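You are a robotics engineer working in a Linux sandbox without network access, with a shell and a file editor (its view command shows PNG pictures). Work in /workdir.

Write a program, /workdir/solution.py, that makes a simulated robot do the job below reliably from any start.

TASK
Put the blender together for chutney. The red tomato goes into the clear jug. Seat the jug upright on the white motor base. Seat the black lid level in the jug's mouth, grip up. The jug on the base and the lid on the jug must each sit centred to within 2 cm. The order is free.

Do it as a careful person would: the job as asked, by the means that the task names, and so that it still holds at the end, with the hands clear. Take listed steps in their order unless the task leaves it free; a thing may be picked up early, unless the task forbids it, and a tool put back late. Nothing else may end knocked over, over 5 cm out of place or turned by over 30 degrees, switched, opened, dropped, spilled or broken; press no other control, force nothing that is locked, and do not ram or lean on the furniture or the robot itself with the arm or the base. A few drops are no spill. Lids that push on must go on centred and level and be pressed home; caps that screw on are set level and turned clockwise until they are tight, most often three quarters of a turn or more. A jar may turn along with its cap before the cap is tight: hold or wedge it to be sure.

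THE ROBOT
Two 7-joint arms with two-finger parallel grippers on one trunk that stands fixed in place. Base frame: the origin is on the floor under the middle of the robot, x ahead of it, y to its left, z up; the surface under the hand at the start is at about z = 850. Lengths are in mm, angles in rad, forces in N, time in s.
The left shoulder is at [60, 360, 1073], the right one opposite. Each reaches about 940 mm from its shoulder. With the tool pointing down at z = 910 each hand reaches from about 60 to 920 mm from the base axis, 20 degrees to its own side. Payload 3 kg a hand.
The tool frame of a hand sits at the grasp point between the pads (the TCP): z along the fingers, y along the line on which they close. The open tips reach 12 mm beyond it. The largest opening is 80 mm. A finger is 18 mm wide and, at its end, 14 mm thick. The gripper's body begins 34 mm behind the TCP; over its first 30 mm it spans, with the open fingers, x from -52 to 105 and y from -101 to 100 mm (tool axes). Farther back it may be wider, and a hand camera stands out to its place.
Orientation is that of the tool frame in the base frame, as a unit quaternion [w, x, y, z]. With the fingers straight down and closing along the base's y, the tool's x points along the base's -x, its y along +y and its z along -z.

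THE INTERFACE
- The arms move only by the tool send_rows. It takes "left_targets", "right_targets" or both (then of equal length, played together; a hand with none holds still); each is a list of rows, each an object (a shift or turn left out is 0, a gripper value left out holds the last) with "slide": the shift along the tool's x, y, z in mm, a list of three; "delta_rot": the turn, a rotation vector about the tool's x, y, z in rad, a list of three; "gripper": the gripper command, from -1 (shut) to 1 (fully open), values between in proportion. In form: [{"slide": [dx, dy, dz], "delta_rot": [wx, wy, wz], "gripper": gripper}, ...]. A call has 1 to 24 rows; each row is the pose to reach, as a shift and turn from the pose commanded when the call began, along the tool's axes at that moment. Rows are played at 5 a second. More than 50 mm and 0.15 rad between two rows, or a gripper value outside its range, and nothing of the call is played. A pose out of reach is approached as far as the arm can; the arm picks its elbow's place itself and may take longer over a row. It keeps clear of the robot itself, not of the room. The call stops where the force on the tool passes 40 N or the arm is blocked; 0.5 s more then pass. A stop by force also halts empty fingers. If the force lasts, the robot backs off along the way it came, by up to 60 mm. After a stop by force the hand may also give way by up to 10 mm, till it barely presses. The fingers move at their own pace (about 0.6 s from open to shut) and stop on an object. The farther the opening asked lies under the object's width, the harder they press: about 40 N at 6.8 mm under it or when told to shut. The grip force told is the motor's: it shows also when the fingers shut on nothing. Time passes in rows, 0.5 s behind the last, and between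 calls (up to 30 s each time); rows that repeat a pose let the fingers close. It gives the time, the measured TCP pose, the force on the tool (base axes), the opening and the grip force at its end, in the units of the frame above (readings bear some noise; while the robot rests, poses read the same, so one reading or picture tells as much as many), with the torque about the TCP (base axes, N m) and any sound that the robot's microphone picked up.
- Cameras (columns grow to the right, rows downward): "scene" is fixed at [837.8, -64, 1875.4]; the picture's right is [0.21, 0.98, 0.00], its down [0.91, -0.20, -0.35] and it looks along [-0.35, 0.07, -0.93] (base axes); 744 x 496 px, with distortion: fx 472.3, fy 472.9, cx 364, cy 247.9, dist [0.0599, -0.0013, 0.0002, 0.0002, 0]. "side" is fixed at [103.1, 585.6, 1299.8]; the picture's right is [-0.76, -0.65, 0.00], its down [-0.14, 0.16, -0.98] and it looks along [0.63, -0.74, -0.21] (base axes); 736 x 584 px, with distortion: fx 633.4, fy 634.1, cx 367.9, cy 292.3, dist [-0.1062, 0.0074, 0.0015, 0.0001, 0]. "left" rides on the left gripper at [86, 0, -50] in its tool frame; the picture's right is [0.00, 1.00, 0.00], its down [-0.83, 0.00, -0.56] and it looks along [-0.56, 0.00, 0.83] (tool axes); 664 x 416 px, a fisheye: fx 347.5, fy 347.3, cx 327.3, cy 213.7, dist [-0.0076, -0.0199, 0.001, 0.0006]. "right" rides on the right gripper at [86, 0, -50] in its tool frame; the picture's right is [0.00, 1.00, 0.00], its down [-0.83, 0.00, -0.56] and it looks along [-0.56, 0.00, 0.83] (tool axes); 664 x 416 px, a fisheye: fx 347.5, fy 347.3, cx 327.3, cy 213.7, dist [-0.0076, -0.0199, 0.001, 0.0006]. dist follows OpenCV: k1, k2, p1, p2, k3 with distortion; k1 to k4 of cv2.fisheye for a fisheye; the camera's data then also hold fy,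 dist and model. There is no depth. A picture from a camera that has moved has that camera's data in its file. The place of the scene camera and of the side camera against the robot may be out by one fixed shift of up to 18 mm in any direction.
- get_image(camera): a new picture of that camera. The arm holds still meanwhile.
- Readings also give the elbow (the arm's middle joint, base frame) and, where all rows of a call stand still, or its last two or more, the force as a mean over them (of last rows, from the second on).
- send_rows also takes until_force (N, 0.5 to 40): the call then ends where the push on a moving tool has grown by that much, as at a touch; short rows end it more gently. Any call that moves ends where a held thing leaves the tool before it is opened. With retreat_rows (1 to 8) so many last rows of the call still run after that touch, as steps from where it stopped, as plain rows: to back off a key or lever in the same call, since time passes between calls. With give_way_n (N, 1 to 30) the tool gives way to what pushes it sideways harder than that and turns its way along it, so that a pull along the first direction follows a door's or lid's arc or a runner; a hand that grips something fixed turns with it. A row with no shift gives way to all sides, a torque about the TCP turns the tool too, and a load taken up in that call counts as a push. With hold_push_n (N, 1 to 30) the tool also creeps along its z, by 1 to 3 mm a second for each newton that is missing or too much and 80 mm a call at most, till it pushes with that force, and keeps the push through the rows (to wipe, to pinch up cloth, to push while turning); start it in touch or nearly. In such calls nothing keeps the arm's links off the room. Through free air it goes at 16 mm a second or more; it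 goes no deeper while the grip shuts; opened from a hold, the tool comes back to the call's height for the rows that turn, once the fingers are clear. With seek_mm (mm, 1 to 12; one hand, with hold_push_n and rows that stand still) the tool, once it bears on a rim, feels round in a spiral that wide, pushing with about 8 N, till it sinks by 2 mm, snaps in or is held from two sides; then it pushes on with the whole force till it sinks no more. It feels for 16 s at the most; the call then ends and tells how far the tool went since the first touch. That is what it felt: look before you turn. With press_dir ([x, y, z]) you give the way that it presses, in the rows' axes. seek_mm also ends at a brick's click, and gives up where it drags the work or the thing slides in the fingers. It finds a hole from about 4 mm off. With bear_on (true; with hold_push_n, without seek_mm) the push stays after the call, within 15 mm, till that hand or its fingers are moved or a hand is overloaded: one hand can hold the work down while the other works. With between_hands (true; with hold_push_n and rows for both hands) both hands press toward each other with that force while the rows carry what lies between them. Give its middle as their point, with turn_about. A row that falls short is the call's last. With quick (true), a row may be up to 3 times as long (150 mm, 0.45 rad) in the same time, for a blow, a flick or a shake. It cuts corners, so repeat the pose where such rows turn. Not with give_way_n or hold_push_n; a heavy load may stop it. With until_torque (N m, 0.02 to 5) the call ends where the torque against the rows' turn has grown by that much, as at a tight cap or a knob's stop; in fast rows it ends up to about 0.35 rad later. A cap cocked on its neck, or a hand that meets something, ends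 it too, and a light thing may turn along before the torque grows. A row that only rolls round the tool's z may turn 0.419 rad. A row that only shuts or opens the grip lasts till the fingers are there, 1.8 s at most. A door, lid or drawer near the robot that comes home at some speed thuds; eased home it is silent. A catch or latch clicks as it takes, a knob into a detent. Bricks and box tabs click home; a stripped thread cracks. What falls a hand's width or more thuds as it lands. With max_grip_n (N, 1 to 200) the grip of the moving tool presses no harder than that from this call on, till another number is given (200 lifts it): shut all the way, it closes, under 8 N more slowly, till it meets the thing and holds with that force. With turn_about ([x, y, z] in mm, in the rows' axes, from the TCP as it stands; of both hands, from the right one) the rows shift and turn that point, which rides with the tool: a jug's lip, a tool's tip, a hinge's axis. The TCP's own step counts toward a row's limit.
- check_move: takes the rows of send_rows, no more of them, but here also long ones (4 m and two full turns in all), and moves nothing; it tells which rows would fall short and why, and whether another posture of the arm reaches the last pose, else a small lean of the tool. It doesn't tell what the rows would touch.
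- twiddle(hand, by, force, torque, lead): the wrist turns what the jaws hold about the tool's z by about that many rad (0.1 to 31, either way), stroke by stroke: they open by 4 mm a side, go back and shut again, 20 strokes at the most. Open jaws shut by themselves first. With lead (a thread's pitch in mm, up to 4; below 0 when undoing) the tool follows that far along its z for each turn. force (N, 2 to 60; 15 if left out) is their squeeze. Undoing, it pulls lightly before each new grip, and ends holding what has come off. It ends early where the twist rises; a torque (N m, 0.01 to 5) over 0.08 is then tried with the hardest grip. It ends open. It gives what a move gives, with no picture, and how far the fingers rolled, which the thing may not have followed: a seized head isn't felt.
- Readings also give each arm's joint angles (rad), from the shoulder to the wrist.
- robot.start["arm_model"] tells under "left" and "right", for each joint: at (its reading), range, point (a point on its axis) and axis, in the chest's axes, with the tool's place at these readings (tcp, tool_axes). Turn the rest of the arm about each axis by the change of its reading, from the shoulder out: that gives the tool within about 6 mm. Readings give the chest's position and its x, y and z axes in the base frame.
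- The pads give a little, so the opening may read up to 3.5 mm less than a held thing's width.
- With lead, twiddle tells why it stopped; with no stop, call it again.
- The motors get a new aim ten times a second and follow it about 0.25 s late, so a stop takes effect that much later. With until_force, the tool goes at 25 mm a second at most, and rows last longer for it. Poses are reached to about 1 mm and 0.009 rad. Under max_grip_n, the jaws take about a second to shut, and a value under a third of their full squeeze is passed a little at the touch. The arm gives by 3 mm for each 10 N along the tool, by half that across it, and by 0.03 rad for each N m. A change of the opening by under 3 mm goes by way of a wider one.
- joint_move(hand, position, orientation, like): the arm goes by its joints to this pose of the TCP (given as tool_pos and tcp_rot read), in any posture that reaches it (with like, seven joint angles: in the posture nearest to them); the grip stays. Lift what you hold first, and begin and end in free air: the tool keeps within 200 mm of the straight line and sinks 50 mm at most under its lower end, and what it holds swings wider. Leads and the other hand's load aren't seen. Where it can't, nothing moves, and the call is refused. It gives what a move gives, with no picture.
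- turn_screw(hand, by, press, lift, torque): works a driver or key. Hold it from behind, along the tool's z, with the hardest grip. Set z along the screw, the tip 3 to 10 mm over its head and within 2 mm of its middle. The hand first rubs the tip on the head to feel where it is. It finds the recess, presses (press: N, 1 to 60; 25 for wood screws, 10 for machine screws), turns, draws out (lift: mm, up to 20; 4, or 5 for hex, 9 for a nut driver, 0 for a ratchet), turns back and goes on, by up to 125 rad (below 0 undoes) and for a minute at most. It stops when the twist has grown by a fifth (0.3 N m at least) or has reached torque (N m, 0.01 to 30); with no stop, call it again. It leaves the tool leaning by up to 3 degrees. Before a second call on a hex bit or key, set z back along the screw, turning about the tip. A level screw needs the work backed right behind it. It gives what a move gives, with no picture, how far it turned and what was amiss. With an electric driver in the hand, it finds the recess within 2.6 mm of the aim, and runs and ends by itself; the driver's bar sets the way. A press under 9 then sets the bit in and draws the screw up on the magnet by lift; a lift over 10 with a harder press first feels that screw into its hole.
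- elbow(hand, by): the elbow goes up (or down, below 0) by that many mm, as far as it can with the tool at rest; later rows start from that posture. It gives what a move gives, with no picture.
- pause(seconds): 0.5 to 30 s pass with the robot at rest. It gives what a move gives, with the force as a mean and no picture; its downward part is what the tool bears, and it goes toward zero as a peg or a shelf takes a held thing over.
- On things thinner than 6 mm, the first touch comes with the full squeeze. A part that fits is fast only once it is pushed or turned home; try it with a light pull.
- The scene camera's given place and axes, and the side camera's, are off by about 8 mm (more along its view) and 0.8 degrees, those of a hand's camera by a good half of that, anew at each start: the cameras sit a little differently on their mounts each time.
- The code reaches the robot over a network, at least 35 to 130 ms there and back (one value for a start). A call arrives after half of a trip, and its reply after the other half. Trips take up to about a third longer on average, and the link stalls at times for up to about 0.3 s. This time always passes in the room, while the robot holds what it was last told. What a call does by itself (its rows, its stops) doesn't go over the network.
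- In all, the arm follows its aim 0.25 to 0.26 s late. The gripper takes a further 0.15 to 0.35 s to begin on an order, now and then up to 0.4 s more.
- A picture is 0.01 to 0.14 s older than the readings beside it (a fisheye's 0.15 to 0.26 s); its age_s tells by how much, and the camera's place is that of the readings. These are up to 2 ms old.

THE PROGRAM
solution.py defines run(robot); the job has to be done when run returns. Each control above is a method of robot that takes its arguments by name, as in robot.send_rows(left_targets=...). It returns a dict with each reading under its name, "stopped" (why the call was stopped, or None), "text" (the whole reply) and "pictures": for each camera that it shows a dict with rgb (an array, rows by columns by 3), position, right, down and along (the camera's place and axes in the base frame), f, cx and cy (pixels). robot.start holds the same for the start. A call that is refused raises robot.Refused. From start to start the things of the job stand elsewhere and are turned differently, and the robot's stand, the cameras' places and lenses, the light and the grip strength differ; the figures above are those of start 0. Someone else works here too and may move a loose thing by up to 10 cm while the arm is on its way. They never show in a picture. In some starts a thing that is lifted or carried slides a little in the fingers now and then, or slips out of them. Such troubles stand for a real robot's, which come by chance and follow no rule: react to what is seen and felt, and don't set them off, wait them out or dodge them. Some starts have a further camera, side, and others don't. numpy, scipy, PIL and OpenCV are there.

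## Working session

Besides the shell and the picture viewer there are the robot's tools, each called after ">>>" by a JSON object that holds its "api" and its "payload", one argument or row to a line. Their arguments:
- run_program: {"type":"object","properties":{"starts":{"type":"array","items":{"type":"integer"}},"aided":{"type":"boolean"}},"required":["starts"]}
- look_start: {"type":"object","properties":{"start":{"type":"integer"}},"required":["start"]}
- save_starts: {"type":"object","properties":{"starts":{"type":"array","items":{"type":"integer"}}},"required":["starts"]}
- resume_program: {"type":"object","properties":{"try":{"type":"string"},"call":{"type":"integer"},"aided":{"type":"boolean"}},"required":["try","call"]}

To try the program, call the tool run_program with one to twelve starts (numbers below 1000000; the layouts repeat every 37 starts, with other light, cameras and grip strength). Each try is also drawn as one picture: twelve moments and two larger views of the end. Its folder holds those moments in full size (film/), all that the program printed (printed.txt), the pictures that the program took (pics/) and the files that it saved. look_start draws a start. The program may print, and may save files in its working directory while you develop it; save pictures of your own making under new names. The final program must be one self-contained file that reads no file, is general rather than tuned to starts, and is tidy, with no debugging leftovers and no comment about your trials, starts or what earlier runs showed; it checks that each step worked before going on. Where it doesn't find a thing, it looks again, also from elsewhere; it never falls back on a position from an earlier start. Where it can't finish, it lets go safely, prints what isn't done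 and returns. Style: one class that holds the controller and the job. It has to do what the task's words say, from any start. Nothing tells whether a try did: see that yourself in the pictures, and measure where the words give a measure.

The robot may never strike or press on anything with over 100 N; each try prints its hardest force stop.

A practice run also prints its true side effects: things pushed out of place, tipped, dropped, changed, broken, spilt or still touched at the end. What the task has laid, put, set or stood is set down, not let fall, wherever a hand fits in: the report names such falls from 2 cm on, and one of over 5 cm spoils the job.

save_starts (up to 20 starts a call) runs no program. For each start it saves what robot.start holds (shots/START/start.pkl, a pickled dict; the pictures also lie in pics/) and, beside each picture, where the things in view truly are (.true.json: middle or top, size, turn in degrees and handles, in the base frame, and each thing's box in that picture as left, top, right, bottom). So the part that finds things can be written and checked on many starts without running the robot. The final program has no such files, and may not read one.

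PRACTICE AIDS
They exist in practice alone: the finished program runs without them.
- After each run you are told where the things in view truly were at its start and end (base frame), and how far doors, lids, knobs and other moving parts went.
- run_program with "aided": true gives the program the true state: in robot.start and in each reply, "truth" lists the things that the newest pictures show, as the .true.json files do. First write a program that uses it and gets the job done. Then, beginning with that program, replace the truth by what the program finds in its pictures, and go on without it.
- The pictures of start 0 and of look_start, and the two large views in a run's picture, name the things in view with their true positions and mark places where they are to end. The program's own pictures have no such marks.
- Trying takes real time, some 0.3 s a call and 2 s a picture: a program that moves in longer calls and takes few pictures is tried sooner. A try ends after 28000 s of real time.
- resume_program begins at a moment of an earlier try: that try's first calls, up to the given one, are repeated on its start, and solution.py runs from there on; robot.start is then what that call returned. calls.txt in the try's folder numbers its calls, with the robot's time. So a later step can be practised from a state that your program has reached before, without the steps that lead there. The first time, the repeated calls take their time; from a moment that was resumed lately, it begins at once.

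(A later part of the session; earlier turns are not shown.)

>>> {"api": "run_program", "payload": {
  "starts": [248,249,250,251,252,253,254,255,256,257,258,259]
}}

```text
start 248: the program ran to its end; ended at 233 s after 132 calls; force stops 0; side effects: none; picture: runs/038_start248/film.png
truly, at the start (base frame, mm): tomato middle [748.0, 143.0, 876.0]; blender jug top [582.0, -20.0, 872.0], turned 0.0 degrees; blender jug middle [607.0, -20.0, 953.0], turned 0.0 degrees; blender's base top [865.0, -184.0, 1000.0], turned 92.0 degrees; blender lid middle [590.0, -201.0, 869.0], turned -69.0 degrees; blender jug's rim top [582.0, -20.0, 1055.0], turned 90.0 degrees
truly, at the end (base frame, mm): tomato middle [867.0, -176.0, 1048.0]; blender jug top [865.0, -184.0, 1022.0], turned 20.0 degrees; blender jug middle [888.0, -176.0, 1103.0], turned 20.0 degrees; blender's base top [865.0, -184.0, 1000.0], turned 92.0 degrees; blender lid middle [866.0, -186.0, 1212.0], turned -19.0 degrees; blender jug's rim top [865.0, -184.0, 1205.0], turned 110.0 degrees
truly, parts that move: kettle lid turns from 0 (shut) to 82 (open) degrees: -0 at the start, -0 to -0 on the way, -0 at the end; kettle switch turns from 0 (shut) to 14 (open) degrees: 0 at the start, 0 to 0 on the way, 0 at the end; timer dial turns from 0 (shut) to 355 (open) degrees: 0 at the start, 0 to 0 on the way, 0 at the end; blender drive turns from 0 (shut) to 180 (open) degrees: 0 at the start, 0 to 0 on the way, 0 at the end; kitchen scale tare button slides from 0 (shut) to 2 (open) mm: -0 at the start, -0 to -0 on the way, -0 at the end; blender speed dial turns from 0 (shut) to 120 (open) degrees: 0 at the start, 0 to 0 on the way, 0 at the end
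Setback: the lid slipped out of the fingers.
The blender is put together.

start 249: the program ran to its end; ended at 212 s after 108 calls; force stops 0; side effects: none; picture: runs/038_start249/film.png
truly, at the start (base frame, mm): tomato middle [640.0, -359.0, 876.0]; blender jug top [454.0, -431.0, 872.0], turned -45.0 degrees; blender jug middle [472.0, -449.0, 953.0], turned -45.0 degrees; blender's base top [417.0, -677.0, 1000.0], turned -51.0 degrees; blender lid middle [283.0, -551.0, 869.0], turned -45.0 degrees; blender jug's rim top [454.0, -431.0, 1055.0], turned 45.0 degrees; blender drive middle [417.0, -677.0, 996.0], turned to -0.0 degrees (shut 0.0, open 180.0); kettle lid middle [767.0, -506.0, 1065.0], turned to -0.0 degrees (shut 0.0, open 82.0)
truly, at the end (base frame, mm): tomato middle [415.0, -678.0, 1048.0]; blender jug top [417.0, -676.0, 1022.0], turned -45.0 degrees; blender jug middle [434.0, -694.0, 1103.0], turned -45.0 degrees; blender's base top [417.0, -677.0, 1000.0], turned -51.0 degrees; blender lid middle [415.0, -677.0, 1212.0], turned -45.0 degrees; blender jug's rim top [417.0, -676.0, 1205.0], turned 45.0 degrees; kettle lid middle [767.0, -506.0, 1065.0], turned to -0.0 degrees (shut 0.0, open 82.0)
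truly, parts that move: blender drive turns from 0 (shut) to 180 (open) degrees: -0 at the start, -0 to -0 on the way, 0 at the end; kettle lid turns from 0 (shut) to 82 (open) degrees: -0 at the start, -0 to -0 on the way, -0 at the end; kettle switch turns from 0 (shut) to 14 (open) degrees: 0 at the start, 0 to 0 on the way, 0 at the end; timer dial turns from 0 (shut) to 355 (open) degrees: 0 at the start, 0 to 0 on the way, 0 at the end; blender speed dial turns from 0 (shut) to 120 (open) degrees: 0 at the start, 0 to 0 on the way, 0 at the end; kitchen scale tare button slides from 0 (shut) to 2 (open) mm: -0 at the start, -0 to -0 on the way, -0 at the end
The blender is put together.

start 250: the program ran to its end; ended at 263 s after 145 calls; force stops 0; side effects: none; picture: runs/038_start250/film.png
truly, at the start (base frame, mm): tomato middle [674.0, 242.0, 876.0]; blender jug top [589.0, 31.0, 872.0], turned 0.0 degrees; blender jug middle [614.0, 31.0, 953.0], turned 0.0 degrees; blender's base top [858.0, -219.0, 1000.0], turned 62.0 degrees; blender lid middle [603.0, -199.0, 869.0], turned -101.0 degrees; blender jug's rim top [589.0, 31.0, 1055.0], turned 90.0 degrees; kettle lid middle [901.0, 135.0, 1065.0], turned to -0.0 degrees (shut 0.0, open 82.0); blender drive middle [858.0, -219.0, 996.0], turned to -0.0 degrees (shut 0.0, open 180.0)
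truly, at the end (base frame, mm): tomato middle [861.0, -214.0, 1048.0]; blender jug top [858.0, -218.0, 1022.0], turned 22.0 degrees; blender jug middle [881.0, -209.0, 1103.0], turned 22.0 degrees; blender's base top [858.0, -219.0, 1000.0], turned 62.0 degrees; blender lid middle [860.0, -219.0, 1212.0], turned -93.0 degrees; blender jug's rim top [858.0, -218.0, 1205.0], turned 112.0 degrees
truly, parts that move: kettle lid turns from 0 (shut) to 82 (open) degrees: -0 at the start, -0 to -0 on the way, -0 at the end; blender drive turns from 0 (shut) to 180 (open) degrees: -0 at the start, -0 to -0 on the way, -0 at the end; kitchen scale tare button slides from 0 (shut) to 2 (open) mm: -0 at the start, -0 to -0 on the way, -0 at the end; kettle switch turns from 0 (shut) to 14 (open) degrees: 0 at the start, 0 to 0 on the way, 0 at the end; timer dial turns from 0 (shut) to 355 (open) degrees: 0 at the start, 0 to 0 on the way, 0 at the end; blender speed dial turns from 0 (shut) to 120 (open) degrees: 0 at the start, 0 to 0 on the way, 0 at the end
Setback: the jug slid in the fingers.
The blender is put together.

start 251: the program ran to its end; ended at 232 s after 125 calls; force stops 0; side effects: none; picture: runs/038_start251/film.png
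truly, at the start (base frame, mm): tomato middle [762.0, 167.0, 876.0]; blender jug top [614.0, -87.0, 872.0], turned 0.0 degrees; blender jug middle [639.0, -87.0, 953.0], turned 0.0 degrees; blender's base top [890.0, -208.0, 1000.0], turned 29.0 degrees; blender lid middle [667.0, -272.0, 869.0], turned 170.0 degrees; blender jug's rim top [614.0, -87.0, 1055.0], turned 90.0 degrees
truly, at the end (base frame, mm): tomato middle [891.0, -207.0, 1048.0]; blender jug top [890.0, -209.0, 1022.0], turned 10.0 degrees; blender jug middle [915.0, -204.0, 1103.0], turned 10.0 degrees; blender's base top [890.0, -208.0, 1000.0], turned 29.0 degrees; blender lid middle [891.0, -210.0, 1212.0], turned -151.0 degrees; blender jug's rim top [890.0, -209.0, 1205.0], turned 100.0 degrees
truly, parts that move: kettle lid turns from 0 (shut) to 82 (open) degrees: -0 at the start, -0 to -0 on the way, -0 at the end; kettle switch turns from 0 (shut) to 14 (open) degrees: 0 at the start, 0 to 0 on the way, 0 at the end; kitchen scale tare button slides from 0 (shut) to 2 (open) mm: -0 at the start, -0 to -0 on the way, -0 at the end; timer dial turns from 0 (shut) to 355 (open) degrees: 0 at the start, 0 to 0 on the way, 0 at the end; blender drive turns from 0 (shut) to 180 (open) degrees: -0 at the start, -0 to -0 on the way, -0 at the end; blender speed dial turns from 0 (shut) to 120 (open) degrees: 0 at the start, 0 to 0 on the way, 0 at the end
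Setback: the lid is no longer where it was.
The blender is put together.

start 252: the program ran to its end; ended at 204 s after 112 calls; force stops 0; side effects: none; picture: runs/038_start252/film.png
truly, at the start (base frame, mm): tomato middle [727.0, 167.0, 876.0]; blender jug top [657.0, 6.0, 872.0], turned 0.0 degrees; blender jug middle [682.0, 6.0, 953.0], turned 0.0 degrees; blender's base top [799.0, -257.0, 1000.0], turned 74.0 degrees; blender lid middle [595.0, -204.0, 869.0], turned -170.0 degrees; blender jug's rim top [657.0, 6.0, 1055.0], turned 90.0 degrees; blender drive middle [799.0, -257.0, 996.0], turned to -0.0 degrees (shut 0.0, open 180.0)
truly, at the end (base frame, mm): tomato middle [797.0, -263.0, 1048.0]; blender jug top [799.0, -257.0, 1022.0], turned 21.0 degrees; blender jug middle [822.0, -248.0, 1103.0], turned 21.0 degrees; blender's base top [799.0, -257.0, 1000.0], turned 74.0 degrees; blender lid middle [800.0, -257.0, 1212.0], turned -170.0 degrees; blender jug's rim top [799.0, -257.0, 1205.0], turned 111.0 degrees
truly, parts that move: blender drive turns from 0 (shut) to 180 (open) degrees: -0 at the start, -0 to -0 on the way, 0 at the end; kettle lid turns from 0 (shut) to 82 (open) degrees: -0 at the start, -0 to -0 on the way, -0 at the end; kettle switch turns from 0 (shut) to 14 (open) degrees: 0 at the start, 0 to 0 on the way, 0 at the end; kitchen scale tare button slides from 0 (shut) to 2 (open) mm: -0 at the start, -0 to -0 on the way, -0 at the end; timer dial turns from 0 (shut) to 355 (open) degrees: 0 at the start, 0 to 0 on the way, 0 at the end; blender speed dial turns from 0 (shut) to 120 (open) degrees: 0 at the start, 0 to 0 on the way, 0 at the end
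Setback: the right hand did not get to [ 703.  -89. 1340.].
The blender is put together.

start 253: the program ran to its end; ended at 334 s after 184 calls; force stops 0; side effects: none; picture: runs/038_start253/film.png
truly, at the start (base frame, mm): tomato middle [709.0, 196.0, 876.0]; blender jug top [671.0, 51.0, 872.0], turned 0.0 degrees; blender jug middle [696.0, 51.0, 953.0], turned 0.0 degrees; blender's base top [835.0, -223.0, 1000.0], turned -106.0 degrees; blender lid middle [573.0, -138.0, 869.0], turned 26.0 degrees; blender jug's rim top [671.0, 51.0, 1055.0], turned 90.0 degrees; blender drive middle [835.0, -223.0, 996.0], turned to 0.6 degrees (shut 0.0, open 180.0); blender cord middle [892.0, -309.0, 991.0]
truly, at the end (base frame, mm): tomato middle [834.0, -218.0, 1048.0]; blender jug top [836.0, -223.0, 1022.0], turned -90.0 degrees; blender jug middle [836.0, -248.0, 1103.0], turned -90.0 degrees; blender's base top [835.0, -223.0, 1000.0], turned -106.0 degrees; blender lid middle [834.0, -225.0, 1212.0], turned 62.0 degrees; blender jug's rim top [836.0, -223.0, 1205.0], turned 0.0 degrees
truly, parts that move: blender drive turns from 0 (shut) to 180 (open) degrees: 0.6 at the start, 0.6 to 0.6 on the way, 0.6 at the end; kettle lid turns from 0 (shut) to 82 (open) degrees: -0 at the start, -0 to -0 on the way, -0 at the end; kettle switch turns from 0 (shut) to 14 (open) degrees: 0 at the start, 0 to 0 on the way, 0 at the end; kitchen scale tare button slides from 0 (shut) to 2 (open) mm: -0 at the start, -0 to -0 on the way, -0 at the end; timer dial turns from 0 (shut) to 355 (open) degrees: 0 at the start, 0 to 0 on the way, 0 at the end; blender speed dial turns from 0 (shut) to 120 (open) degrees: 0 at the start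, 0 to 0 on the way, 0 at the end
Setback: the lid is no longer where it was.
Setback: the lid slipped out of the fingers.
Setback: the right hand did not get to [ 789. -224. 1373.].
Setback: the lid slipped out of the fingers.
Setback: the lid slipped out of the fingers.
The blender is put together.

start 254: the program ran to its end; ended at 206 s after 113 calls; force stops 0; side effects: none; picture: runs/038_start254/film.png
truly, at the start (base frame, mm): tomato middle [645.0, 207.0, 876.0]; blender jug top [601.0, 51.0, 872.0], turned 0.0 degrees; blender jug middle [626.0, 51.0, 953.0], turned 0.0 degrees; blender's base top [862.0, -240.0, 1000.0], turned 71.0 degrees; blender lid middle [596.0, -125.0, 869.0], turned -86.0 degrees; blender jug's rim top [601.0, 51.0, 1055.0], turned 90.0 degrees; kettle lid middle [901.0, 135.0, 1065.0], turned to -0.0 degrees (shut 0.0, open 82.0); kitchen scale tare button middle [594.0, 345.0, 869.0], slid to -0.0 (shut 0.0, open 2.0); kitchen scale middle [680.0, 400.0, 859.0], turned -90.0 degrees
truly, at the end (base frame, mm): tomato middle [863.0, -242.0, 1048.0]; blender jug top [862.0, -240.0, 1022.0], turned 10.0 degrees; blender jug middle [887.0, -236.0, 1103.0], turned 10.0 degrees; blender's base top [862.0, -240.0, 1000.0], turned 71.0 degrees; blender lid middle [863.0, -238.0, 1212.0], turned -85.0 degrees; blender jug's rim top [862.0, -240.0, 1205.0], turned 100.0 degrees
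truly, parts that move: kettle lid turns from 0 (shut) to 82 (open) degrees: -0 at the start, -0 to -0 on the way, -0 at the end; kitchen scale tare button slides from 0 (shut) to 2 (open) mm: -0 at the start, -0 to -0 on the way, -0 at the end; kettle switch turns from 0 (shut) to 14 (open) degrees: 0 at the start, 0 to 0 on the way, 0 at the end; timer dial turns from 0 (shut) to 355 (open) degrees: 0 at the start, 0 to 0 on the way, 0 at the end; blender drive turns from 0 (shut) to 180 (open) degrees: 4.6 at the start, 4.6 to 4.6 on the way, 4.6 at the end; blender speed dial turns from 0 (shut) to 120 (open) degrees: 0 at the start, 0 to 0 on the way, 0 at the end
The blender is put together.

start 255: the program ran to its end; ended at 227 s after 119 calls; force stops 0; side effects: none; picture: runs/038_start255/film.png
truly, at the start (base frame, mm): tomato middle [681.0, 265.0, 876.0]; blender jug top [645.0, 29.0, 872.0], turned 0.0 degrees; blender jug middle [670.0, 29.0, 953.0], turned 0.0 degrees; blender's base top [847.0, -267.0, 1000.0], turned -61.0 degrees; blender lid middle [578.0, -197.0, 869.0], turned 113.0 degrees; blender jug's rim top [645.0, 29.0, 1055.0], turned 90.0 degrees; kitchen scale tare button middle [594.0, 345.0, 869.0], slid to -0.0 (shut 0.0, open 2.0); kettle lid middle [901.0, 135.0, 1065.0], turned to -0.0 degrees (shut 0.0, open 82.0)
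truly, at the end (base frame, mm): tomato middle [849.0, -269.0, 1048.0]; blender jug top [847.0, -268.0, 1022.0], turned 10.0 degrees; blender jug middle [872.0, -263.0, 1103.0], turned 10.0 degrees; blender's base top [847.0, -267.0, 1000.0], turned -61.0 degrees; blender lid middle [848.0, -268.0, 1212.0], turned 113.0 degrees; blender jug's rim top [847.0, -268.0, 1205.0], turned 100.0 degrees
truly, parts that move: kitchen scale tare button slides from 0 (shut) to 2 (open) mm: -0 at the start, -0 to -0 on the way, -0 at the end; kettle lid turns from 0 (shut) to 82 (open) degrees: -0 at the start, -0 to -0 on the way, -0 at the end; timer dial turns from 0 (shut) to 355 (open) degrees: 0 at the start, 0 to 0 on the way, 0 at the end; kettle switch turns from 0 (shut) to 14 (open) degrees: 0 at the start, 0 to 0 on the way, 0 at the end; blender speed dial turns from 0 (shut) to 120 (open) degrees: 0 at the start, 0 to 0 on the way, 0 at the end; blender drive turns from 0 (shut) to 180 (open) degrees: -0 at the start, -0 to -0 on the way, -0 at the end
The blender is put together.

start 256: the program ran to its end; ended at 67 s after 22 calls; force stops 0; side effects: none; picture: runs/038_start256/film.png
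truly, at the start (base frame, mm): tomato middle [683.0, 183.0, 876.0]; blender jug top [569.0, 1.0, 872.0], turned 0.0 degrees; blender jug middle [594.0, 1.0, 953.0], turned 0.0 degrees; blender lid middle [595.0, -197.0, 869.0], turned 36.0 degrees; blender jug's rim top [569.0, 1.0, 1055.0], turned 90.0 degrees
truly, at the end (base frame, mm): tomato middle [683.0, 183.0, 876.0]; blender jug top [569.0, 1.0, 872.0], turned 0.0 degrees; blender jug middle [594.0, 1.0, 953.0], turned 0.0 degrees; blender lid middle [595.0, -197.0, 869.0], turned 36.0 degrees; blender jug's rim top [569.0, 1.0, 1055.0], turned 90.0 degrees
truly, parts that move: kettle lid turns from 0 (shut) to 82 (open) degrees: -0 at the start, -0 to -0 on the way, -0 at the end; kettle switch turns from 0 (shut) to 14 (open) degrees: 0 at the start, 0 to 0 on the way, 0 at the end; kitchen scale tare button slides from 0 (shut) to 2 (open) mm: -0 at the start, -0 to -0 on the way, -0 at the end; blender speed dial turns from 0 (shut) to 120 (open) degrees: 0.2 at the start, 0.2 to 0.2 on the way, 0.2 at the end
The base is nowhere to be seen standing.
Not done: the tomato is not seen in its place with the jug.
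Not done: the jug is not seen in its place with the base.
Not done: the lid is not seen in its place with the jug.

start 257: the program ran to its end; ended at 218 s after 118 calls; force stops 0; side effects: none; picture: runs/038_start257/film.png
truly, at the start (base frame, mm): tomato middle [651.0, 260.0, 876.0]; blender jug top [572.0, 95.0, 872.0], turned 0.0 degrees; blender jug middle [597.0, 95.0, 953.0], turned 0.0 degrees; blender's base top [872.0, -160.0, 1000.0], turned -95.0 degrees; blender lid middle [635.0, -94.0, 869.0], turned -24.0 degrees; blender jug's rim top [572.0, 95.0, 1055.0], turned 90.0 degrees
truly, at the end (base frame, mm): tomato middle [873.0, -160.0, 1048.0]; blender jug top [872.0, -160.0, 1022.0], turned 19.0 degrees; blender jug middle [895.0, -152.0, 1103.0], turned 19.0 degrees; blender's base top [872.0, -160.0, 1000.0], turned -95.0 degrees; blender lid middle [872.0, -159.0, 1212.0], turned -14.0 degrees; blender jug's rim top [872.0, -160.0, 1205.0], turned 109.0 degrees
truly, parts that move: kettle lid turns from 0 (shut) to 82 (open) degrees: -0 at the start, -0 to -0 on the way, -0 at the end; kitchen scale tare button slides from 0 (shut) to 2 (open) mm: -0 at the start, -0 to -0 on the way, -0 at the end; kettle switch turns from 0 (shut) to 14 (open) degrees: 0 at the start, 0 to 0 on the way, 0 at the end; timer dial turns from 0 (shut) to 355 (open) degrees: 0 at the start, 0 to 0 on the way, 0 at the end; blender speed dial turns from 0 (shut) to 120 (open) degrees: 0 at the start, 0 to 0 on the way, 0 at the end; blender drive turns from 0 (shut) to 180 (open) degrees: -0 at the start, -0 to -0 on the way, 0 at the end
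The blender is put together.

start 258: the program ran to its end; ended at 200 s after 102 calls; force stops 0; side effects: none; picture: runs/038_start258/film.png
truly, at the start (base frame, mm): tomato middle [679.0, -292.0, 876.0]; blender jug top [540.0, -408.0, 872.0], turned -45.0 degrees; blender jug middle [557.0, -426.0, 953.0], turned -45.0 degrees; blender's base top [420.0, -721.0, 1000.0], turned 67.0 degrees; blender lid middle [288.0, -527.0, 869.0], turned -15.0 degrees; blender jug's rim top [540.0, -408.0, 1055.0], turned 45.0 degrees; blender drive middle [420.0, -721.0, 996.0], turned to -0.1 degrees (shut 0.0, open 180.0)
truly, at the end (base frame, mm): tomato middle [423.0, -722.0, 1048.0]; blender jug top [419.0, -721.0, 1022.0], turned -25.0 degrees; blender jug middle [442.0, -731.0, 1103.0], turned -25.0 degrees; blender's base top [420.0, -721.0, 1000.0], turned 67.0 degrees; blender lid middle [419.0, -721.0, 1212.0], turned 5.0 degrees; blender jug's rim top [419.0, -721.0, 1205.0], turned 65.0 degrees; kettle lid middle [767.0, -506.0, 1065.0], turned to -0.0 degrees (shut 0.0, open 82.0)
truly, parts that move: blender drive turns from 0 (shut) to 180 (open) degrees: -0.1 at the start, -0.1 to -0.1 on the way, -0.1 at the end; kettle lid turns from 0 (shut) to 82 (open) degrees: -0 at the start, -0 to -0 on the way, -0 at the end; kitchen scale tare button slides from 0 (shut) to 2 (open) mm: -0 at the start, -0 to -0 on the way, -0 at the end; kettle switch turns from 0 (shut) to 14 (open) degrees: 0 at the start, 0 to 0 on the way, 0 at the end; timer dial turns from 0 (shut) to 355 (open) degrees: 0 at the start, 0 to 0 on the way, 0 at the end; blender speed dial turns from 0 (shut) to 120 (open) degrees: 0 at the start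, 0 to 0 on the way, 0 at the end
The blender is put together.

start 259: the program ran to its end; ended at 207 s after 118 calls; force stops 0; side effects: none; picture: runs/038_start259/film.png
truly, at the start (base frame, mm): tomato middle [741.0, 168.0, 876.0]; blender jug top [584.0, 28.0, 872.0], turned 0.0 degrees; blender jug middle [609.0, 28.0, 953.0], turned 0.0 degrees; blender's base top [831.0, -173.0, 1000.0], turned -48.0 degrees; blender lid middle [589.0, -165.0, 869.0], turned -33.0 degrees; blender jug's rim top [584.0, 28.0, 1055.0], turned 90.0 degrees; blender drive middle [831.0, -173.0, 996.0], turned to -0.0 degrees (shut 0.0, open 180.0); blender speed dial middle [769.0, -104.0, 935.0], turned to 0.0 degrees (shut 0.0, open 120.0)
truly, at the end (base frame, mm): tomato middle [835.0, -171.0, 1048.0]; blender jug top [831.0, -174.0, 1022.0], turned 25.0 degrees; blender jug middle [853.0, -163.0, 1103.0], turned 25.0 degrees; blender's base top [831.0, -173.0, 1000.0], turned -48.0 degrees; blender lid middle [833.0, -171.0, 1212.0], turned -34.0 degrees; blender jug's rim top [831.0, -174.0, 1205.0], turned 115.0 degrees
truly, parts that move: blender drive turns from 0 (shut) to 180 (open) degrees: -0 at the start, -0 to -0 on the way, 0 at the end; blender speed dial turns from 0 (shut) to 120 (open) degrees: 0 at the start, 0 to 0 on the way, 0 at the end; kettle lid turns from 0 (shut) to 82 (open) degrees: -0 at the start, -0 to -0 on the way, -0 at the end; kettle switch turns from 0 (shut) to 14 (open) degrees: 0 at the start, 0 to 0 on the way, 0 at the end; timer dial turns from 0 (shut) to 355 (open) degrees: 0 at the start, 0 to 0 on the way, 0 at the end; kitchen scale tare button slides from 0 (shut) to 2 (open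) mm: -0 at the start, -0 to -0 on the way, -0 at the end
The blender is put together.
```

View /workdir/runs/038_start256/film.png

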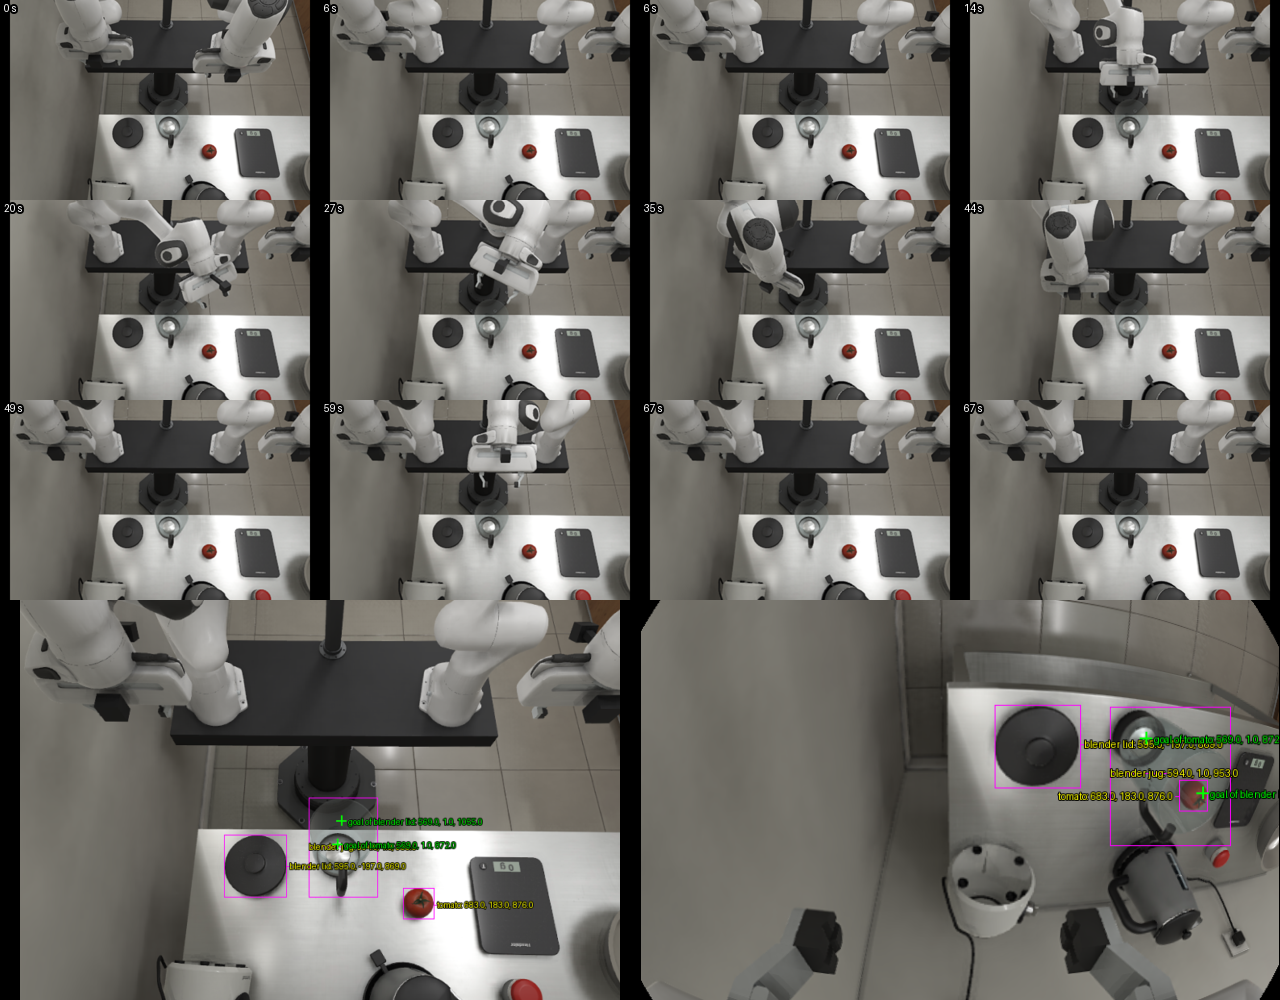

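View /workdir/runs/038_start253/film.png

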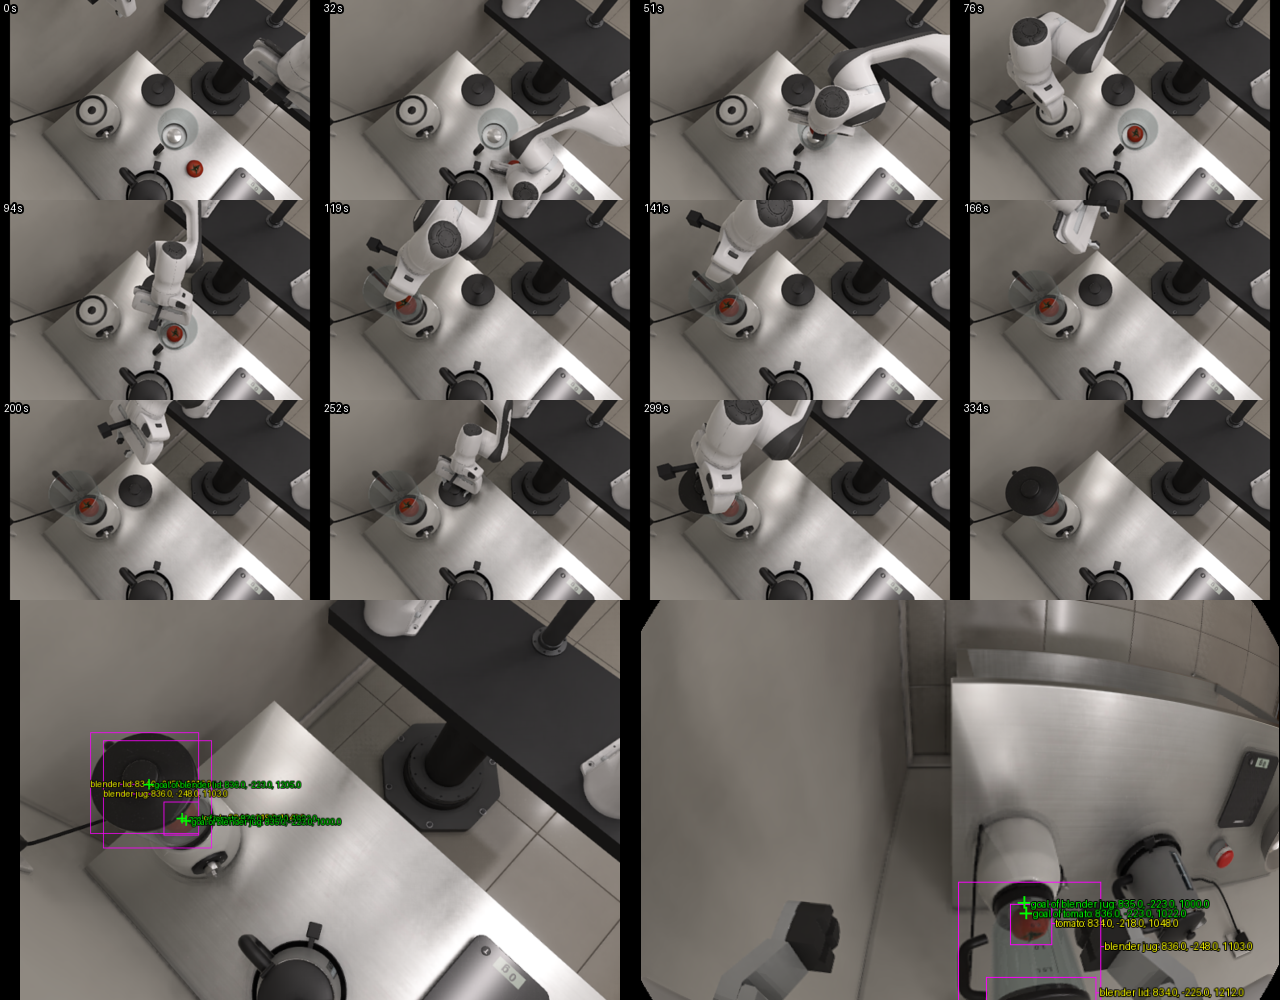

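>>> {"api": "run_program", "payload": {
  "starts": [260,261,262,263,264,265,266,267,268,269,270,271]
}}

```text
start 260: the program ran to its end; ended at 232 s after 81 calls; force stops 0; side effects: blender jug tipped; blender jug was dropped, not set down; picture: runs/039_start260/film.png
truly, at the start (base frame, mm): tomato middle [784.0, 233.0, 876.0]; blender jug top [623.0, 91.0, 872.0], turned 0.0 degrees; blender jug middle [648.0, 91.0, 953.0], turned 0.0 degrees; blender's base top [903.0, -245.0, 1000.0], turned 21.0 degrees; blender lid middle [683.0, -227.0, 869.0], turned 86.0 degrees; blender jug's rim top [623.0, 91.0, 1055.0], turned 90.0 degrees
truly, at the end (base frame, mm): tomato middle [682.0, 116.0, 881.0]; blender jug top [629.0, 52.0, 910.0], turned -39.0 degrees; blender jug middle [698.0, 99.0, 901.0], turned -39.0 degrees; blender's base top [903.0, -245.0, 1000.0], turned 21.0 degrees; blender lid middle [683.0, -227.0, 869.0], turned 86.0 degrees; blender jug's rim top [749.0, 190.0, 920.0], turned 134.0 degrees
truly, parts that move: kettle lid turns from 0 (shut) to 82 (open) degrees: -0 at the start, -0 to -0 on the way, -0 at the end; kettle switch turns from 0 (shut) to 14 (open) degrees: 0 at the start, 0 to 0 on the way, 0 at the end; timer dial turns from 0 (shut) to 355 (open) degrees: 0 at the start, 0 to 0 on the way, 0 at the end; kitchen scale tare button slides from 0 (shut) to 2 (open) mm: -0 at the start, -0 to -0 on the way, -0 at the end; blender drive turns from 0 (shut) to 180 (open) degrees: -0 at the start, -0 to -0 on the way, -0 at the end; blender speed dial turns from 0 (shut) to 120 (open) degrees: 0 at the start, 0 to 0 on the way, 0 at the end
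Setback: the jug slipped out of the fingers.
The jug is nowhere to be seen standing.
Not done: the tomato is not seen in its place with the jug.
Not done: the jug is not seen in its place with the base.
Not done: the lid is not seen in its place with the jug.

start 261: the program ran to its end; ended at 205 s after 109 calls; force stops 0; side effects: none; picture: runs/039_start261/film.png
truly, at the start (base frame, mm): tomato middle [634.0, 171.0, 876.0]; blender jug top [654.0, -16.0, 872.0], turned 0.0 degrees; blender jug middle [679.0, -16.0, 953.0], turned 0.0 degrees; blender's base top [873.0, -278.0, 1000.0], turned 82.0 degrees; blender lid middle [665.0, -254.0, 869.0], turned -20.0 degrees; blender jug's rim top [654.0, -16.0, 1055.0], turned 90.0 degrees; blender drive middle [873.0, -278.0, 996.0], turned to -0.0 degrees (shut 0.0, open 180.0)
truly, at the end (base frame, mm): tomato middle [875.0, -279.0, 1048.0]; blender jug top [873.0, -279.0, 1022.0], turned 21.0 degrees; blender jug middle [896.0, -270.0, 1103.0], turned 21.0 degrees; blender's base top [873.0, -278.0, 1000.0], turned 82.0 degrees; blender lid middle [874.0, -279.0, 1212.0], turned -20.0 degrees; blender jug's rim top [873.0, -279.0, 1205.0], turned 111.0 degrees
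truly, parts that move: blender drive turns from 0 (shut) to 180 (open) degrees: -0 at the start, -0 to -0 on the way, -0 at the end; kettle lid turns from 0 (shut) to 82 (open) degrees: -0 at the start, -0 to -0 on the way, -0 at the end; kitchen scale tare button slides from 0 (shut) to 2 (open) mm: -0 at the start, -0 to -0 on the way, -0 at the end; kettle switch turns from 0 (shut) to 14 (open) degrees: 0 at the start, 0 to 0 on the way, 0 at the end; timer dial turns from 0 (shut) to 355 (open) degrees: 0 at the start, 0 to 0 on the way, 0 at the end; blender speed dial turns from 0 (shut) to 120 (open) degrees: 0 at the start, 0 to 0 on the way, 0 at the end
The blender is put together.

start 262: the program ran to its end; ended at 216 s after 120 calls; force stops 0; side effects: none; picture: runs/039_start262/film.png
truly, at the start (base frame, mm): tomato middle [565.0, 178.0, 876.0]; blender jug top [550.0, 14.0, 872.0], turned 0.0 degrees; blender jug middle [575.0, 14.0, 953.0], turned 0.0 degrees; blender's base top [839.0, -195.0, 1000.0], turned -106.0 degrees; blender lid middle [584.0, -194.0, 869.0], turned 40.0 degrees; blender jug's rim top [550.0, 14.0, 1055.0], turned 90.0 degrees
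truly, at the end (base frame, mm): tomato middle [840.0, -195.0, 1048.0]; blender jug top [838.0, -195.0, 1022.0], turned 21.0 degrees; blender jug middle [862.0, -186.0, 1103.0], turned 21.0 degrees; blender's base top [839.0, -195.0, 1000.0], turned -106.0 degrees; blender lid middle [840.0, -194.0, 1212.0], turned 38.0 degrees; blender jug's rim top [838.0, -195.0, 1205.0], turned 111.0 degrees
truly, parts that move: kitchen scale tare button slides from 0 (shut) to 2 (open) mm: -0 at the start, -0 to -0 on the way, -0 at the end; kettle lid turns from 0 (shut) to 82 (open) degrees: -0 at the start, -0 to -0 on the way, -0 at the end; kettle switch turns from 0 (shut) to 14 (open) degrees: 0 at the start, 0 to 0 on the way, 0 at the end; timer dial turns from 0 (shut) to 355 (open) degrees: 0 at the start, 0 to 0 on the way, 0 at the end; blender speed dial turns from 0 (shut) to 120 (open) degrees: 0 at the start, 0 to 0 on the way, 0 at the end; blender drive turns from 0 (shut) to 180 (open) degrees: -0.3 at the start, -0.3 to -0.3 on the way, -0.3 at the end
Setback: the lid is no longer where it was.
The blender is put together.

start 263: the program ran to its end; ended at 310 s after 165 calls; force stops 0; side effects: none; picture: runs/039_start263/film.png
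truly, at the start (base frame, mm): tomato middle [670.0, 230.0, 876.0]; blender jug top [617.0, -5.0, 872.0], turned 0.0 degrees; blender jug middle [642.0, -5.0, 953.0], turned 0.0 degrees; blender's base top [881.0, -206.0, 1000.0], turned -30.0 degrees; blender lid middle [571.0, -261.0, 869.0], turned 62.0 degrees; blender jug's rim top [617.0, -5.0, 1055.0], turned 90.0 degrees
truly, at the end (base frame, mm): tomato middle [883.0, -204.0, 1048.0]; blender jug top [880.0, -206.0, 1022.0], turned 40.0 degrees; blender jug middle [899.0, -190.0, 1103.0], turned 40.0 degrees; blender's base top [881.0, -206.0, 1000.0], turned -30.0 degrees; blender lid middle [880.0, -206.0, 1212.0], turned -180.0 degrees; blender jug's rim top [880.0, -206.0, 1205.0], turned 130.0 degrees
truly, parts that move: kettle lid turns from 0 (shut) to 82 (open) degrees: -0 at the start, -0 to -0 on the way, -0 at the end; kitchen scale tare button slides from 0 (shut) to 2 (open) mm: -0 at the start, -0 to -0 on the way, -0 at the end; kettle switch turns from 0 (shut) to 14 (open) degrees: 0 at the start, 0 to 0 on the way, 0 at the end; timer dial turns from 0 (shut) to 355 (open) degrees: 0 at the start, 0 to 0 on the way, 0 at the end; blender speed dial turns from 0 (shut) to 120 (open) degrees: 0 at the start, 0 to 0 on the way, 0 at the end; blender drive turns from 0 (shut) to 180 (open) degrees: -6.2 at the start, -6.2 to -6.2 on the way, -6.2 at the end
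Setback: the lid slid in the fingers.
Setback: the lid slipped out of the fingers.
Setback: the right hand did not get to [ 791. -153. 1354.].
The blender is put together.

start 264: the program ran to its end; ended at 203 s after 111 calls; force stops 0; side effects: none; picture: runs/039_start264/film.png
truly, at the start (base frame, mm): tomato middle [671.0, 220.0, 876.0]; blender jug top [651.0, -22.0, 872.0], turned 0.0 degrees; blender jug middle [676.0, -22.0, 953.0], turned 0.0 degrees; blender's base top [873.0, -262.0, 1000.0], turned -96.0 degrees; blender lid middle [651.0, -257.0, 869.0], turned 158.0 degrees; blender jug's rim top [651.0, -22.0, 1055.0], turned 90.0 degrees; kettle lid middle [951.0, 135.0, 1065.0], turned to -0.0 degrees (shut 0.0, open 82.0)
truly, at the end (base frame, mm): tomato middle [874.0, -260.0, 1048.0]; blender jug top [873.0, -262.0, 1022.0], turned 19.0 degrees; blender jug middle [896.0, -254.0, 1103.0], turned 19.0 degrees; blender's base top [873.0, -262.0, 1000.0], turned -96.0 degrees; blender lid middle [873.0, -259.0, 1212.0], turned 178.0 degrees; blender jug's rim top [873.0, -262.0, 1205.0], turned 109.0 degrees
truly, parts that move: kettle lid turns from 0 (shut) to 82 (open) degrees: -0 at the start, -0 to -0 on the way, -0 at the end; kitchen scale tare button slides from 0 (shut) to 2 (open) mm: -0 at the start, -0 to -0 on the way, -0 at the end; kettle switch turns from 0 (shut) to 14 (open) degrees: 0 at the start, 0 to 0 on the way, 0 at the end; timer dial turns from 0 (shut) to 355 (open) degrees: 0 at the start, 0 to 0 on the way, 0 at the end; blender speed dial turns from 0 (shut) to 120 (open) degrees: 0 at the start, 0 to 0 on the way, 0 at the end; blender drive turns from 0 (shut) to 180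 (open) degrees: -0 at the start, -0 to -0 on the way, -0 at the end
The blender is put together.

start 265: the program ran to its end; ended at 203 s after 111 calls; force stops 0; side effects: none; picture: runs/039_start265/film.png
truly, at the start (base frame, mm): tomato middle [687.0, 180.0, 876.0]; blender jug top [656.0, -69.0, 872.0], turned 0.0 degrees; blender jug middle [681.0, -69.0, 953.0], turned 0.0 degrees; blender's base top [848.0, -294.0, 1000.0], turned 4.0 degrees; blender lid middle [587.0, -319.0, 869.0], turned -154.0 degrees; blender jug's rim top [656.0, -69.0, 1055.0], turned 90.0 degrees
truly, at the end (base frame, mm): tomato middle [850.0, -291.0, 1048.0]; blender jug top [848.0, -294.0, 1022.0], turned 20.0 degrees; blender jug middle [871.0, -286.0, 1103.0], turned 20.0 degrees; blender's base top [848.0, -294.0, 1000.0], turned 4.0 degrees; blender lid middle [849.0, -293.0, 1212.0], turned -147.0 degrees; blender jug's rim top [848.0, -294.0, 1205.0], turned 110.0 degrees
truly, parts that move: kettle lid turns from 0 (shut) to 82 (open) degrees: -0 at the start, -0 to -0 on the way, -0 at the end; kitchen scale tare button slides from 0 (shut) to 2 (open) mm: -0 at the start, -0 to -0 on the way, -0 at the end; kettle switch turns from 0 (shut) to 14 (open) degrees: 0 at the start, 0 to 0 on the way, 0 at the end; timer dial turns from 0 (shut) to 355 (open) degrees: 0 at the start, 0 to 0 on the way, 0 at the end; blender speed dial turns from 0 (shut) to 120 (open) degrees: 0 at the start, 0 to 0 on the way, 0 at the end; blender drive turns from 0 (shut) to 180 (open) degrees: -0 at the start, -0 to -0 on the way, 0 at the end
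The blender is put together.

start 266: the program ran to its end; ended at 215 s after 120 calls; force stops 0; side effects: none; picture: runs/039_start266/film.png
truly, at the start (base frame, mm): tomato middle [550.0, 128.0, 876.0]; blender jug top [586.0, -25.0, 872.0], turned 0.0 degrees; blender jug middle [611.0, -25.0, 953.0], turned 0.0 degrees; blender's base top [817.0, -246.0, 1000.0], turned -30.0 degrees; blender lid middle [573.0, -270.0, 869.0], turned -155.0 degrees; blender jug's rim top [586.0, -25.0, 1055.0], turned 90.0 degrees; blender speed dial middle [737.0, -199.0, 935.0], turned to 0.0 degrees (shut 0.0, open 120.0); blender drive middle [817.0, -246.0, 996.0], turned to -0.0 degrees (shut 0.0, open 180.0)
truly, at the end (base frame, mm): tomato middle [818.0, -247.0, 1048.0]; blender jug top [816.0, -246.0, 1022.0], turned 21.0 degrees; blender jug middle [840.0, -237.0, 1103.0], turned 21.0 degrees; blender's base top [817.0, -246.0, 1000.0], turned -30.0 degrees; blender lid middle [816.0, -247.0, 1212.0], turned -155.0 degrees; blender jug's rim top [816.0, -246.0, 1205.0], turned 111.0 degrees
truly, parts that move: blender speed dial turns from 0 (shut) to 120 (open) degrees: 0 at the start, 0 to 0 on the way, 0 at the end; blender drive turns from 0 (shut) to 180 (open) degrees: -0 at the start, -0 to -0 on the way, 0 at the end; kitchen scale tare button slides from 0 (shut) to 2 (open) mm: -0 at the start, -0 to -0 on the way, -0 at the end; kettle lid turns from 0 (shut) to 82 (open) degrees: -0 at the start, -0 to -0 on the way, -0 at the end; kettle switch turns from 0 (shut) to 14 (open) degrees: 0 at the start, 0 to 0 on the way, 0 at the end; timer dial turns from 0 (shut) to 355 (open) degrees: 0 at the start, 0 to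 0 on the way, 0 at the end
The blender is put together.

start 267: the program ran to its end; ended at 234 s after 136 calls; force stops 0; side effects: none; picture: runs/039_start267/film.png
truly, at the start (base frame, mm): tomato middle [638.0, 129.0, 876.0]; blender jug top [556.0, -85.0, 872.0], turned 0.0 degrees; blender jug middle [581.0, -85.0, 953.0], turned 0.0 degrees; blender's base top [813.0, -249.0, 1000.0], turned 72.0 degrees; blender lid middle [595.0, -257.0, 869.0], turned -15.0 degrees; blender jug's rim top [556.0, -85.0, 1055.0], turned 90.0 degrees
truly, at the end (base frame, mm): tomato middle [809.0, -245.0, 1048.0]; blender jug top [812.0, -249.0, 1022.0], turned 21.0 degrees; blender jug middle [836.0, -240.0, 1103.0], turned 21.0 degrees; blender's base top [813.0, -249.0, 1000.0], turned 72.0 degrees; blender lid middle [813.0, -250.0, 1212.0], turned -15.0 degrees; blender jug's rim top [812.0, -249.0, 1205.0], turned 111.0 degrees
truly, parts that move: kettle lid turns from 0 (shut) to 82 (open) degrees: -0 at the start, -0 to -0 on the way, -0 at the end; kettle switch turns from 0 (shut) to 14 (open) degrees: 0 at the start, 0 to 0 on the way, 0 at the end; kitchen scale tare button slides from 0 (shut) to 2 (open) mm: -0 at the start, -0 to -0 on the way, -0 at the end; timer dial turns from 0 (shut) to 355 (open) degrees: 0 at the start, 0 to 0 on the way, 0 at the end; blender drive turns from 0 (shut) to 180 (open) degrees: -0 at the start, -0 to -0 on the way, -0 at the end; blender speed dial turns from 0 (shut) to 120 (open) degrees: 0 at the start, 0 to 0 on the way, 0 at the end
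Setback: the jug slipped out of the fingers.
The blender is put together.

start 268: the program ran to its end; ended at 263 s after 154 calls; force stops 0; side effects: none; picture: runs/039_start268/film.png
truly, at the start (base frame, mm): tomato middle [726.0, 122.0, 876.0]; blender jug top [540.0, -56.0, 872.0], turned 0.0 degrees; blender jug middle [565.0, -56.0, 953.0], turned 0.0 degrees; blender's base top [850.0, -238.0, 1000.0], turned -14.0 degrees; blender lid middle [575.0, -232.0, 869.0], turned 71.0 degrees; blender jug's rim top [540.0, -56.0, 1055.0], turned 90.0 degrees
truly, at the end (base frame, mm): tomato middle [854.0, -243.0, 1048.0]; blender jug top [850.0, -239.0, 1022.0], turned 24.0 degrees; blender jug middle [873.0, -228.0, 1103.0], turned 24.0 degrees; blender's base top [850.0, -238.0, 1000.0], turned -14.0 degrees; blender lid middle [849.0, -241.0, 1212.0], turned 69.0 degrees; blender jug's rim top [850.0, -239.0, 1205.0], turned 114.0 degrees
truly, parts that move: kettle lid turns from 0 (shut) to 82 (open) degrees: -0 at the start, -0 to -0 on the way, -0 at the end; kettle switch turns from 0 (shut) to 14 (open) degrees: 0 at the start, 0 to 0 on the way, 0 at the end; kitchen scale tare button slides from 0 (shut) to 2 (open) mm: -0 at the start, -0 to -0 on the way, -0 at the end; timer dial turns from 0 (shut) to 355 (open) degrees: 0 at the start, 0 to 0 on the way, 0 at the end; blender speed dial turns from 0 (shut) to 120 (open) degrees: 0 at the start, 0 to 0 on the way, 0 at the end; blender drive turns from 0 (shut) to 180 (open) degrees: -0 at the start, -0 to -0 on the way, -0 at the end
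Setback: the jug slipped out of the fingers.
The blender is put together.

start 269: the program ran to its end; ended at 202 s after 111 calls; force stops 0; side effects: none; picture: runs/039_start269/film.png
truly, at the start (base frame, mm): tomato middle [700.0, 215.0, 876.0]; blender jug top [575.0, -77.0, 872.0], turned 0.0 degrees; blender jug middle [600.0, -77.0, 953.0], turned 0.0 degrees; blender's base top [853.0, -212.0, 1000.0], turned 102.0 degrees; blender lid middle [559.0, -294.0, 869.0], turned 0.0 degrees; blender jug's rim top [575.0, -77.0, 1055.0], turned 90.0 degrees
truly, at the end (base frame, mm): tomato middle [854.0, -212.0, 1048.0]; blender jug top [852.0, -212.0, 1022.0], turned 30.0 degrees; blender jug middle [874.0, -200.0, 1103.0], turned 30.0 degrees; blender's base top [853.0, -212.0, 1000.0], turned 102.0 degrees; blender lid middle [854.0, -210.0, 1212.0], turned 10.0 degrees; blender jug's rim top [853.0, -212.0, 1205.0], turned 120.0 degrees
truly, parts that move: kettle lid turns from 0 (shut) to 82 (open) degrees: -0 at the start, -0 to -0 on the way, -0 at the end; kettle switch turns from 0 (shut) to 14 (open) degrees: 0 at the start, 0 to 0 on the way, 0 at the end; kitchen scale tare button slides from 0 (shut) to 2 (open) mm: -0 at the start, -0 to -0 on the way, -0 at the end; timer dial turns from 0 (shut) to 355 (open) degrees: 0 at the start, 0 to 0 on the way, 0 at the end; blender drive turns from 0 (shut) to 180 (open) degrees: 0 at the start, 0 to 0 on the way, 0 at the end; blender speed dial turns from 0 (shut) to 120 (open) degrees: 0 at the start, 0 to 0 on the way, 0 at the end
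The blender is put together.

start 270: the program ran to its end; ended at 230 s after 126 calls; force stops 0; side effects: none; picture: runs/039_start270/film.png
truly, at the start (base frame, mm): tomato middle [740.0, 210.0, 876.0]; blender jug top [675.0, 2.0, 872.0], turned 0.0 degrees; blender jug middle [700.0, 2.0, 953.0], turned 0.0 degrees; blender's base top [895.0, -257.0, 1000.0], turned -1.0 degrees; blender lid middle [566.0, -295.0, 869.0], turned -105.0 degrees; blender jug's rim top [675.0, 2.0, 1055.0], turned 90.0 degrees
truly, at the end (base frame, mm): tomato middle [896.0, -252.0, 1048.0]; blender jug top [895.0, -257.0, 1022.0], turned 30.0 degrees; blender jug middle [916.0, -244.0, 1103.0], turned 30.0 degrees; blender's base top [895.0, -257.0, 1000.0], turned -1.0 degrees; blender lid middle [895.0, -259.0, 1212.0], turned -85.0 degrees; blender jug's rim top [895.0, -257.0, 1205.0], turned 120.0 degrees
truly, parts that move: kettle lid turns from 0 (shut) to 82 (open) degrees: -0 at the start, -0 to -0 on the way, -0 at the end; timer dial turns from 0 (shut) to 355 (open) degrees: 0 at the start, 0 to 0 on the way, 0 at the end; kettle switch turns from 0 (shut) to 14 (open) degrees: 0 at the start, 0 to 0 on the way, 0 at the end; kitchen scale tare button slides from 0 (shut) to 2 (open) mm: -0 at the start, -0 to -0 on the way, -0 at the end; blender speed dial turns from 0 (shut) to 120 (open) degrees: 0 at the start, 0 to 0 on the way, 0 at the end; blender drive turns from 0 (shut) to 180 (open) degrees: -0 at the start, -0 to -0 on the way, -0 at the end
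Setback: the lid is no longer where it was.
The blender is put together.

start 271: the program ran to its end; ended at 217 s after 113 calls; force stops 0; side effects: none; picture: runs/039_start271/film.png
truly, at the start (base frame, mm): tomato middle [592.0, 143.0, 876.0]; blender jug top [559.0, 18.0, 872.0], turned 0.0 degrees; blender jug middle [584.0, 18.0, 953.0], turned 0.0 degrees; blender's base top [840.0, -137.0, 1000.0], turned -59.0 degrees; blender lid middle [595.0, -191.0, 869.0], turned -66.0 degrees; blender jug's rim top [559.0, 18.0, 1055.0], turned 90.0 degrees
truly, at the end (base frame, mm): tomato middle [846.0, -122.0, 1049.0]; blender jug top [840.0, -138.0, 1022.0], turned 25.0 degrees; blender jug middle [862.0, -127.0, 1103.0], turned 25.0 degrees; blender's base top [840.0, -137.0, 1000.0], turned -59.0 degrees; blender lid middle [840.0, -140.0, 1212.0], turned -56.0 degrees; blender jug's rim top [840.0, -138.0, 1205.0], turned 115.0 degrees
truly, parts that move: kettle lid turns from 0 (shut) to 82 (open) degrees: -0 at the start, -0 to -0 on the way, -0 at the end; kitchen scale tare button slides from 0 (shut) to 2 (open) mm: -0 at the start, -0 to -0 on the way, -0 at the end; kettle switch turns from 0 (shut) to 14 (open) degrees: 0 at the start, 0 to 0 on the way, 0 at the end; blender speed dial turns from 0 (shut) to 120 (open) degrees: 0 at the start, 0 to 0 on the way, 0 at the end; blender drive turns from 0 (shut) to 180 (open) degrees: -0 at the start, -0 to -0 on the way, 0 at the end; timer dial turns from 0 (shut) to 355 (open) degrees: 0 at the start, 0 to 0 on the way, 0 at the end
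The blender is put together.
```

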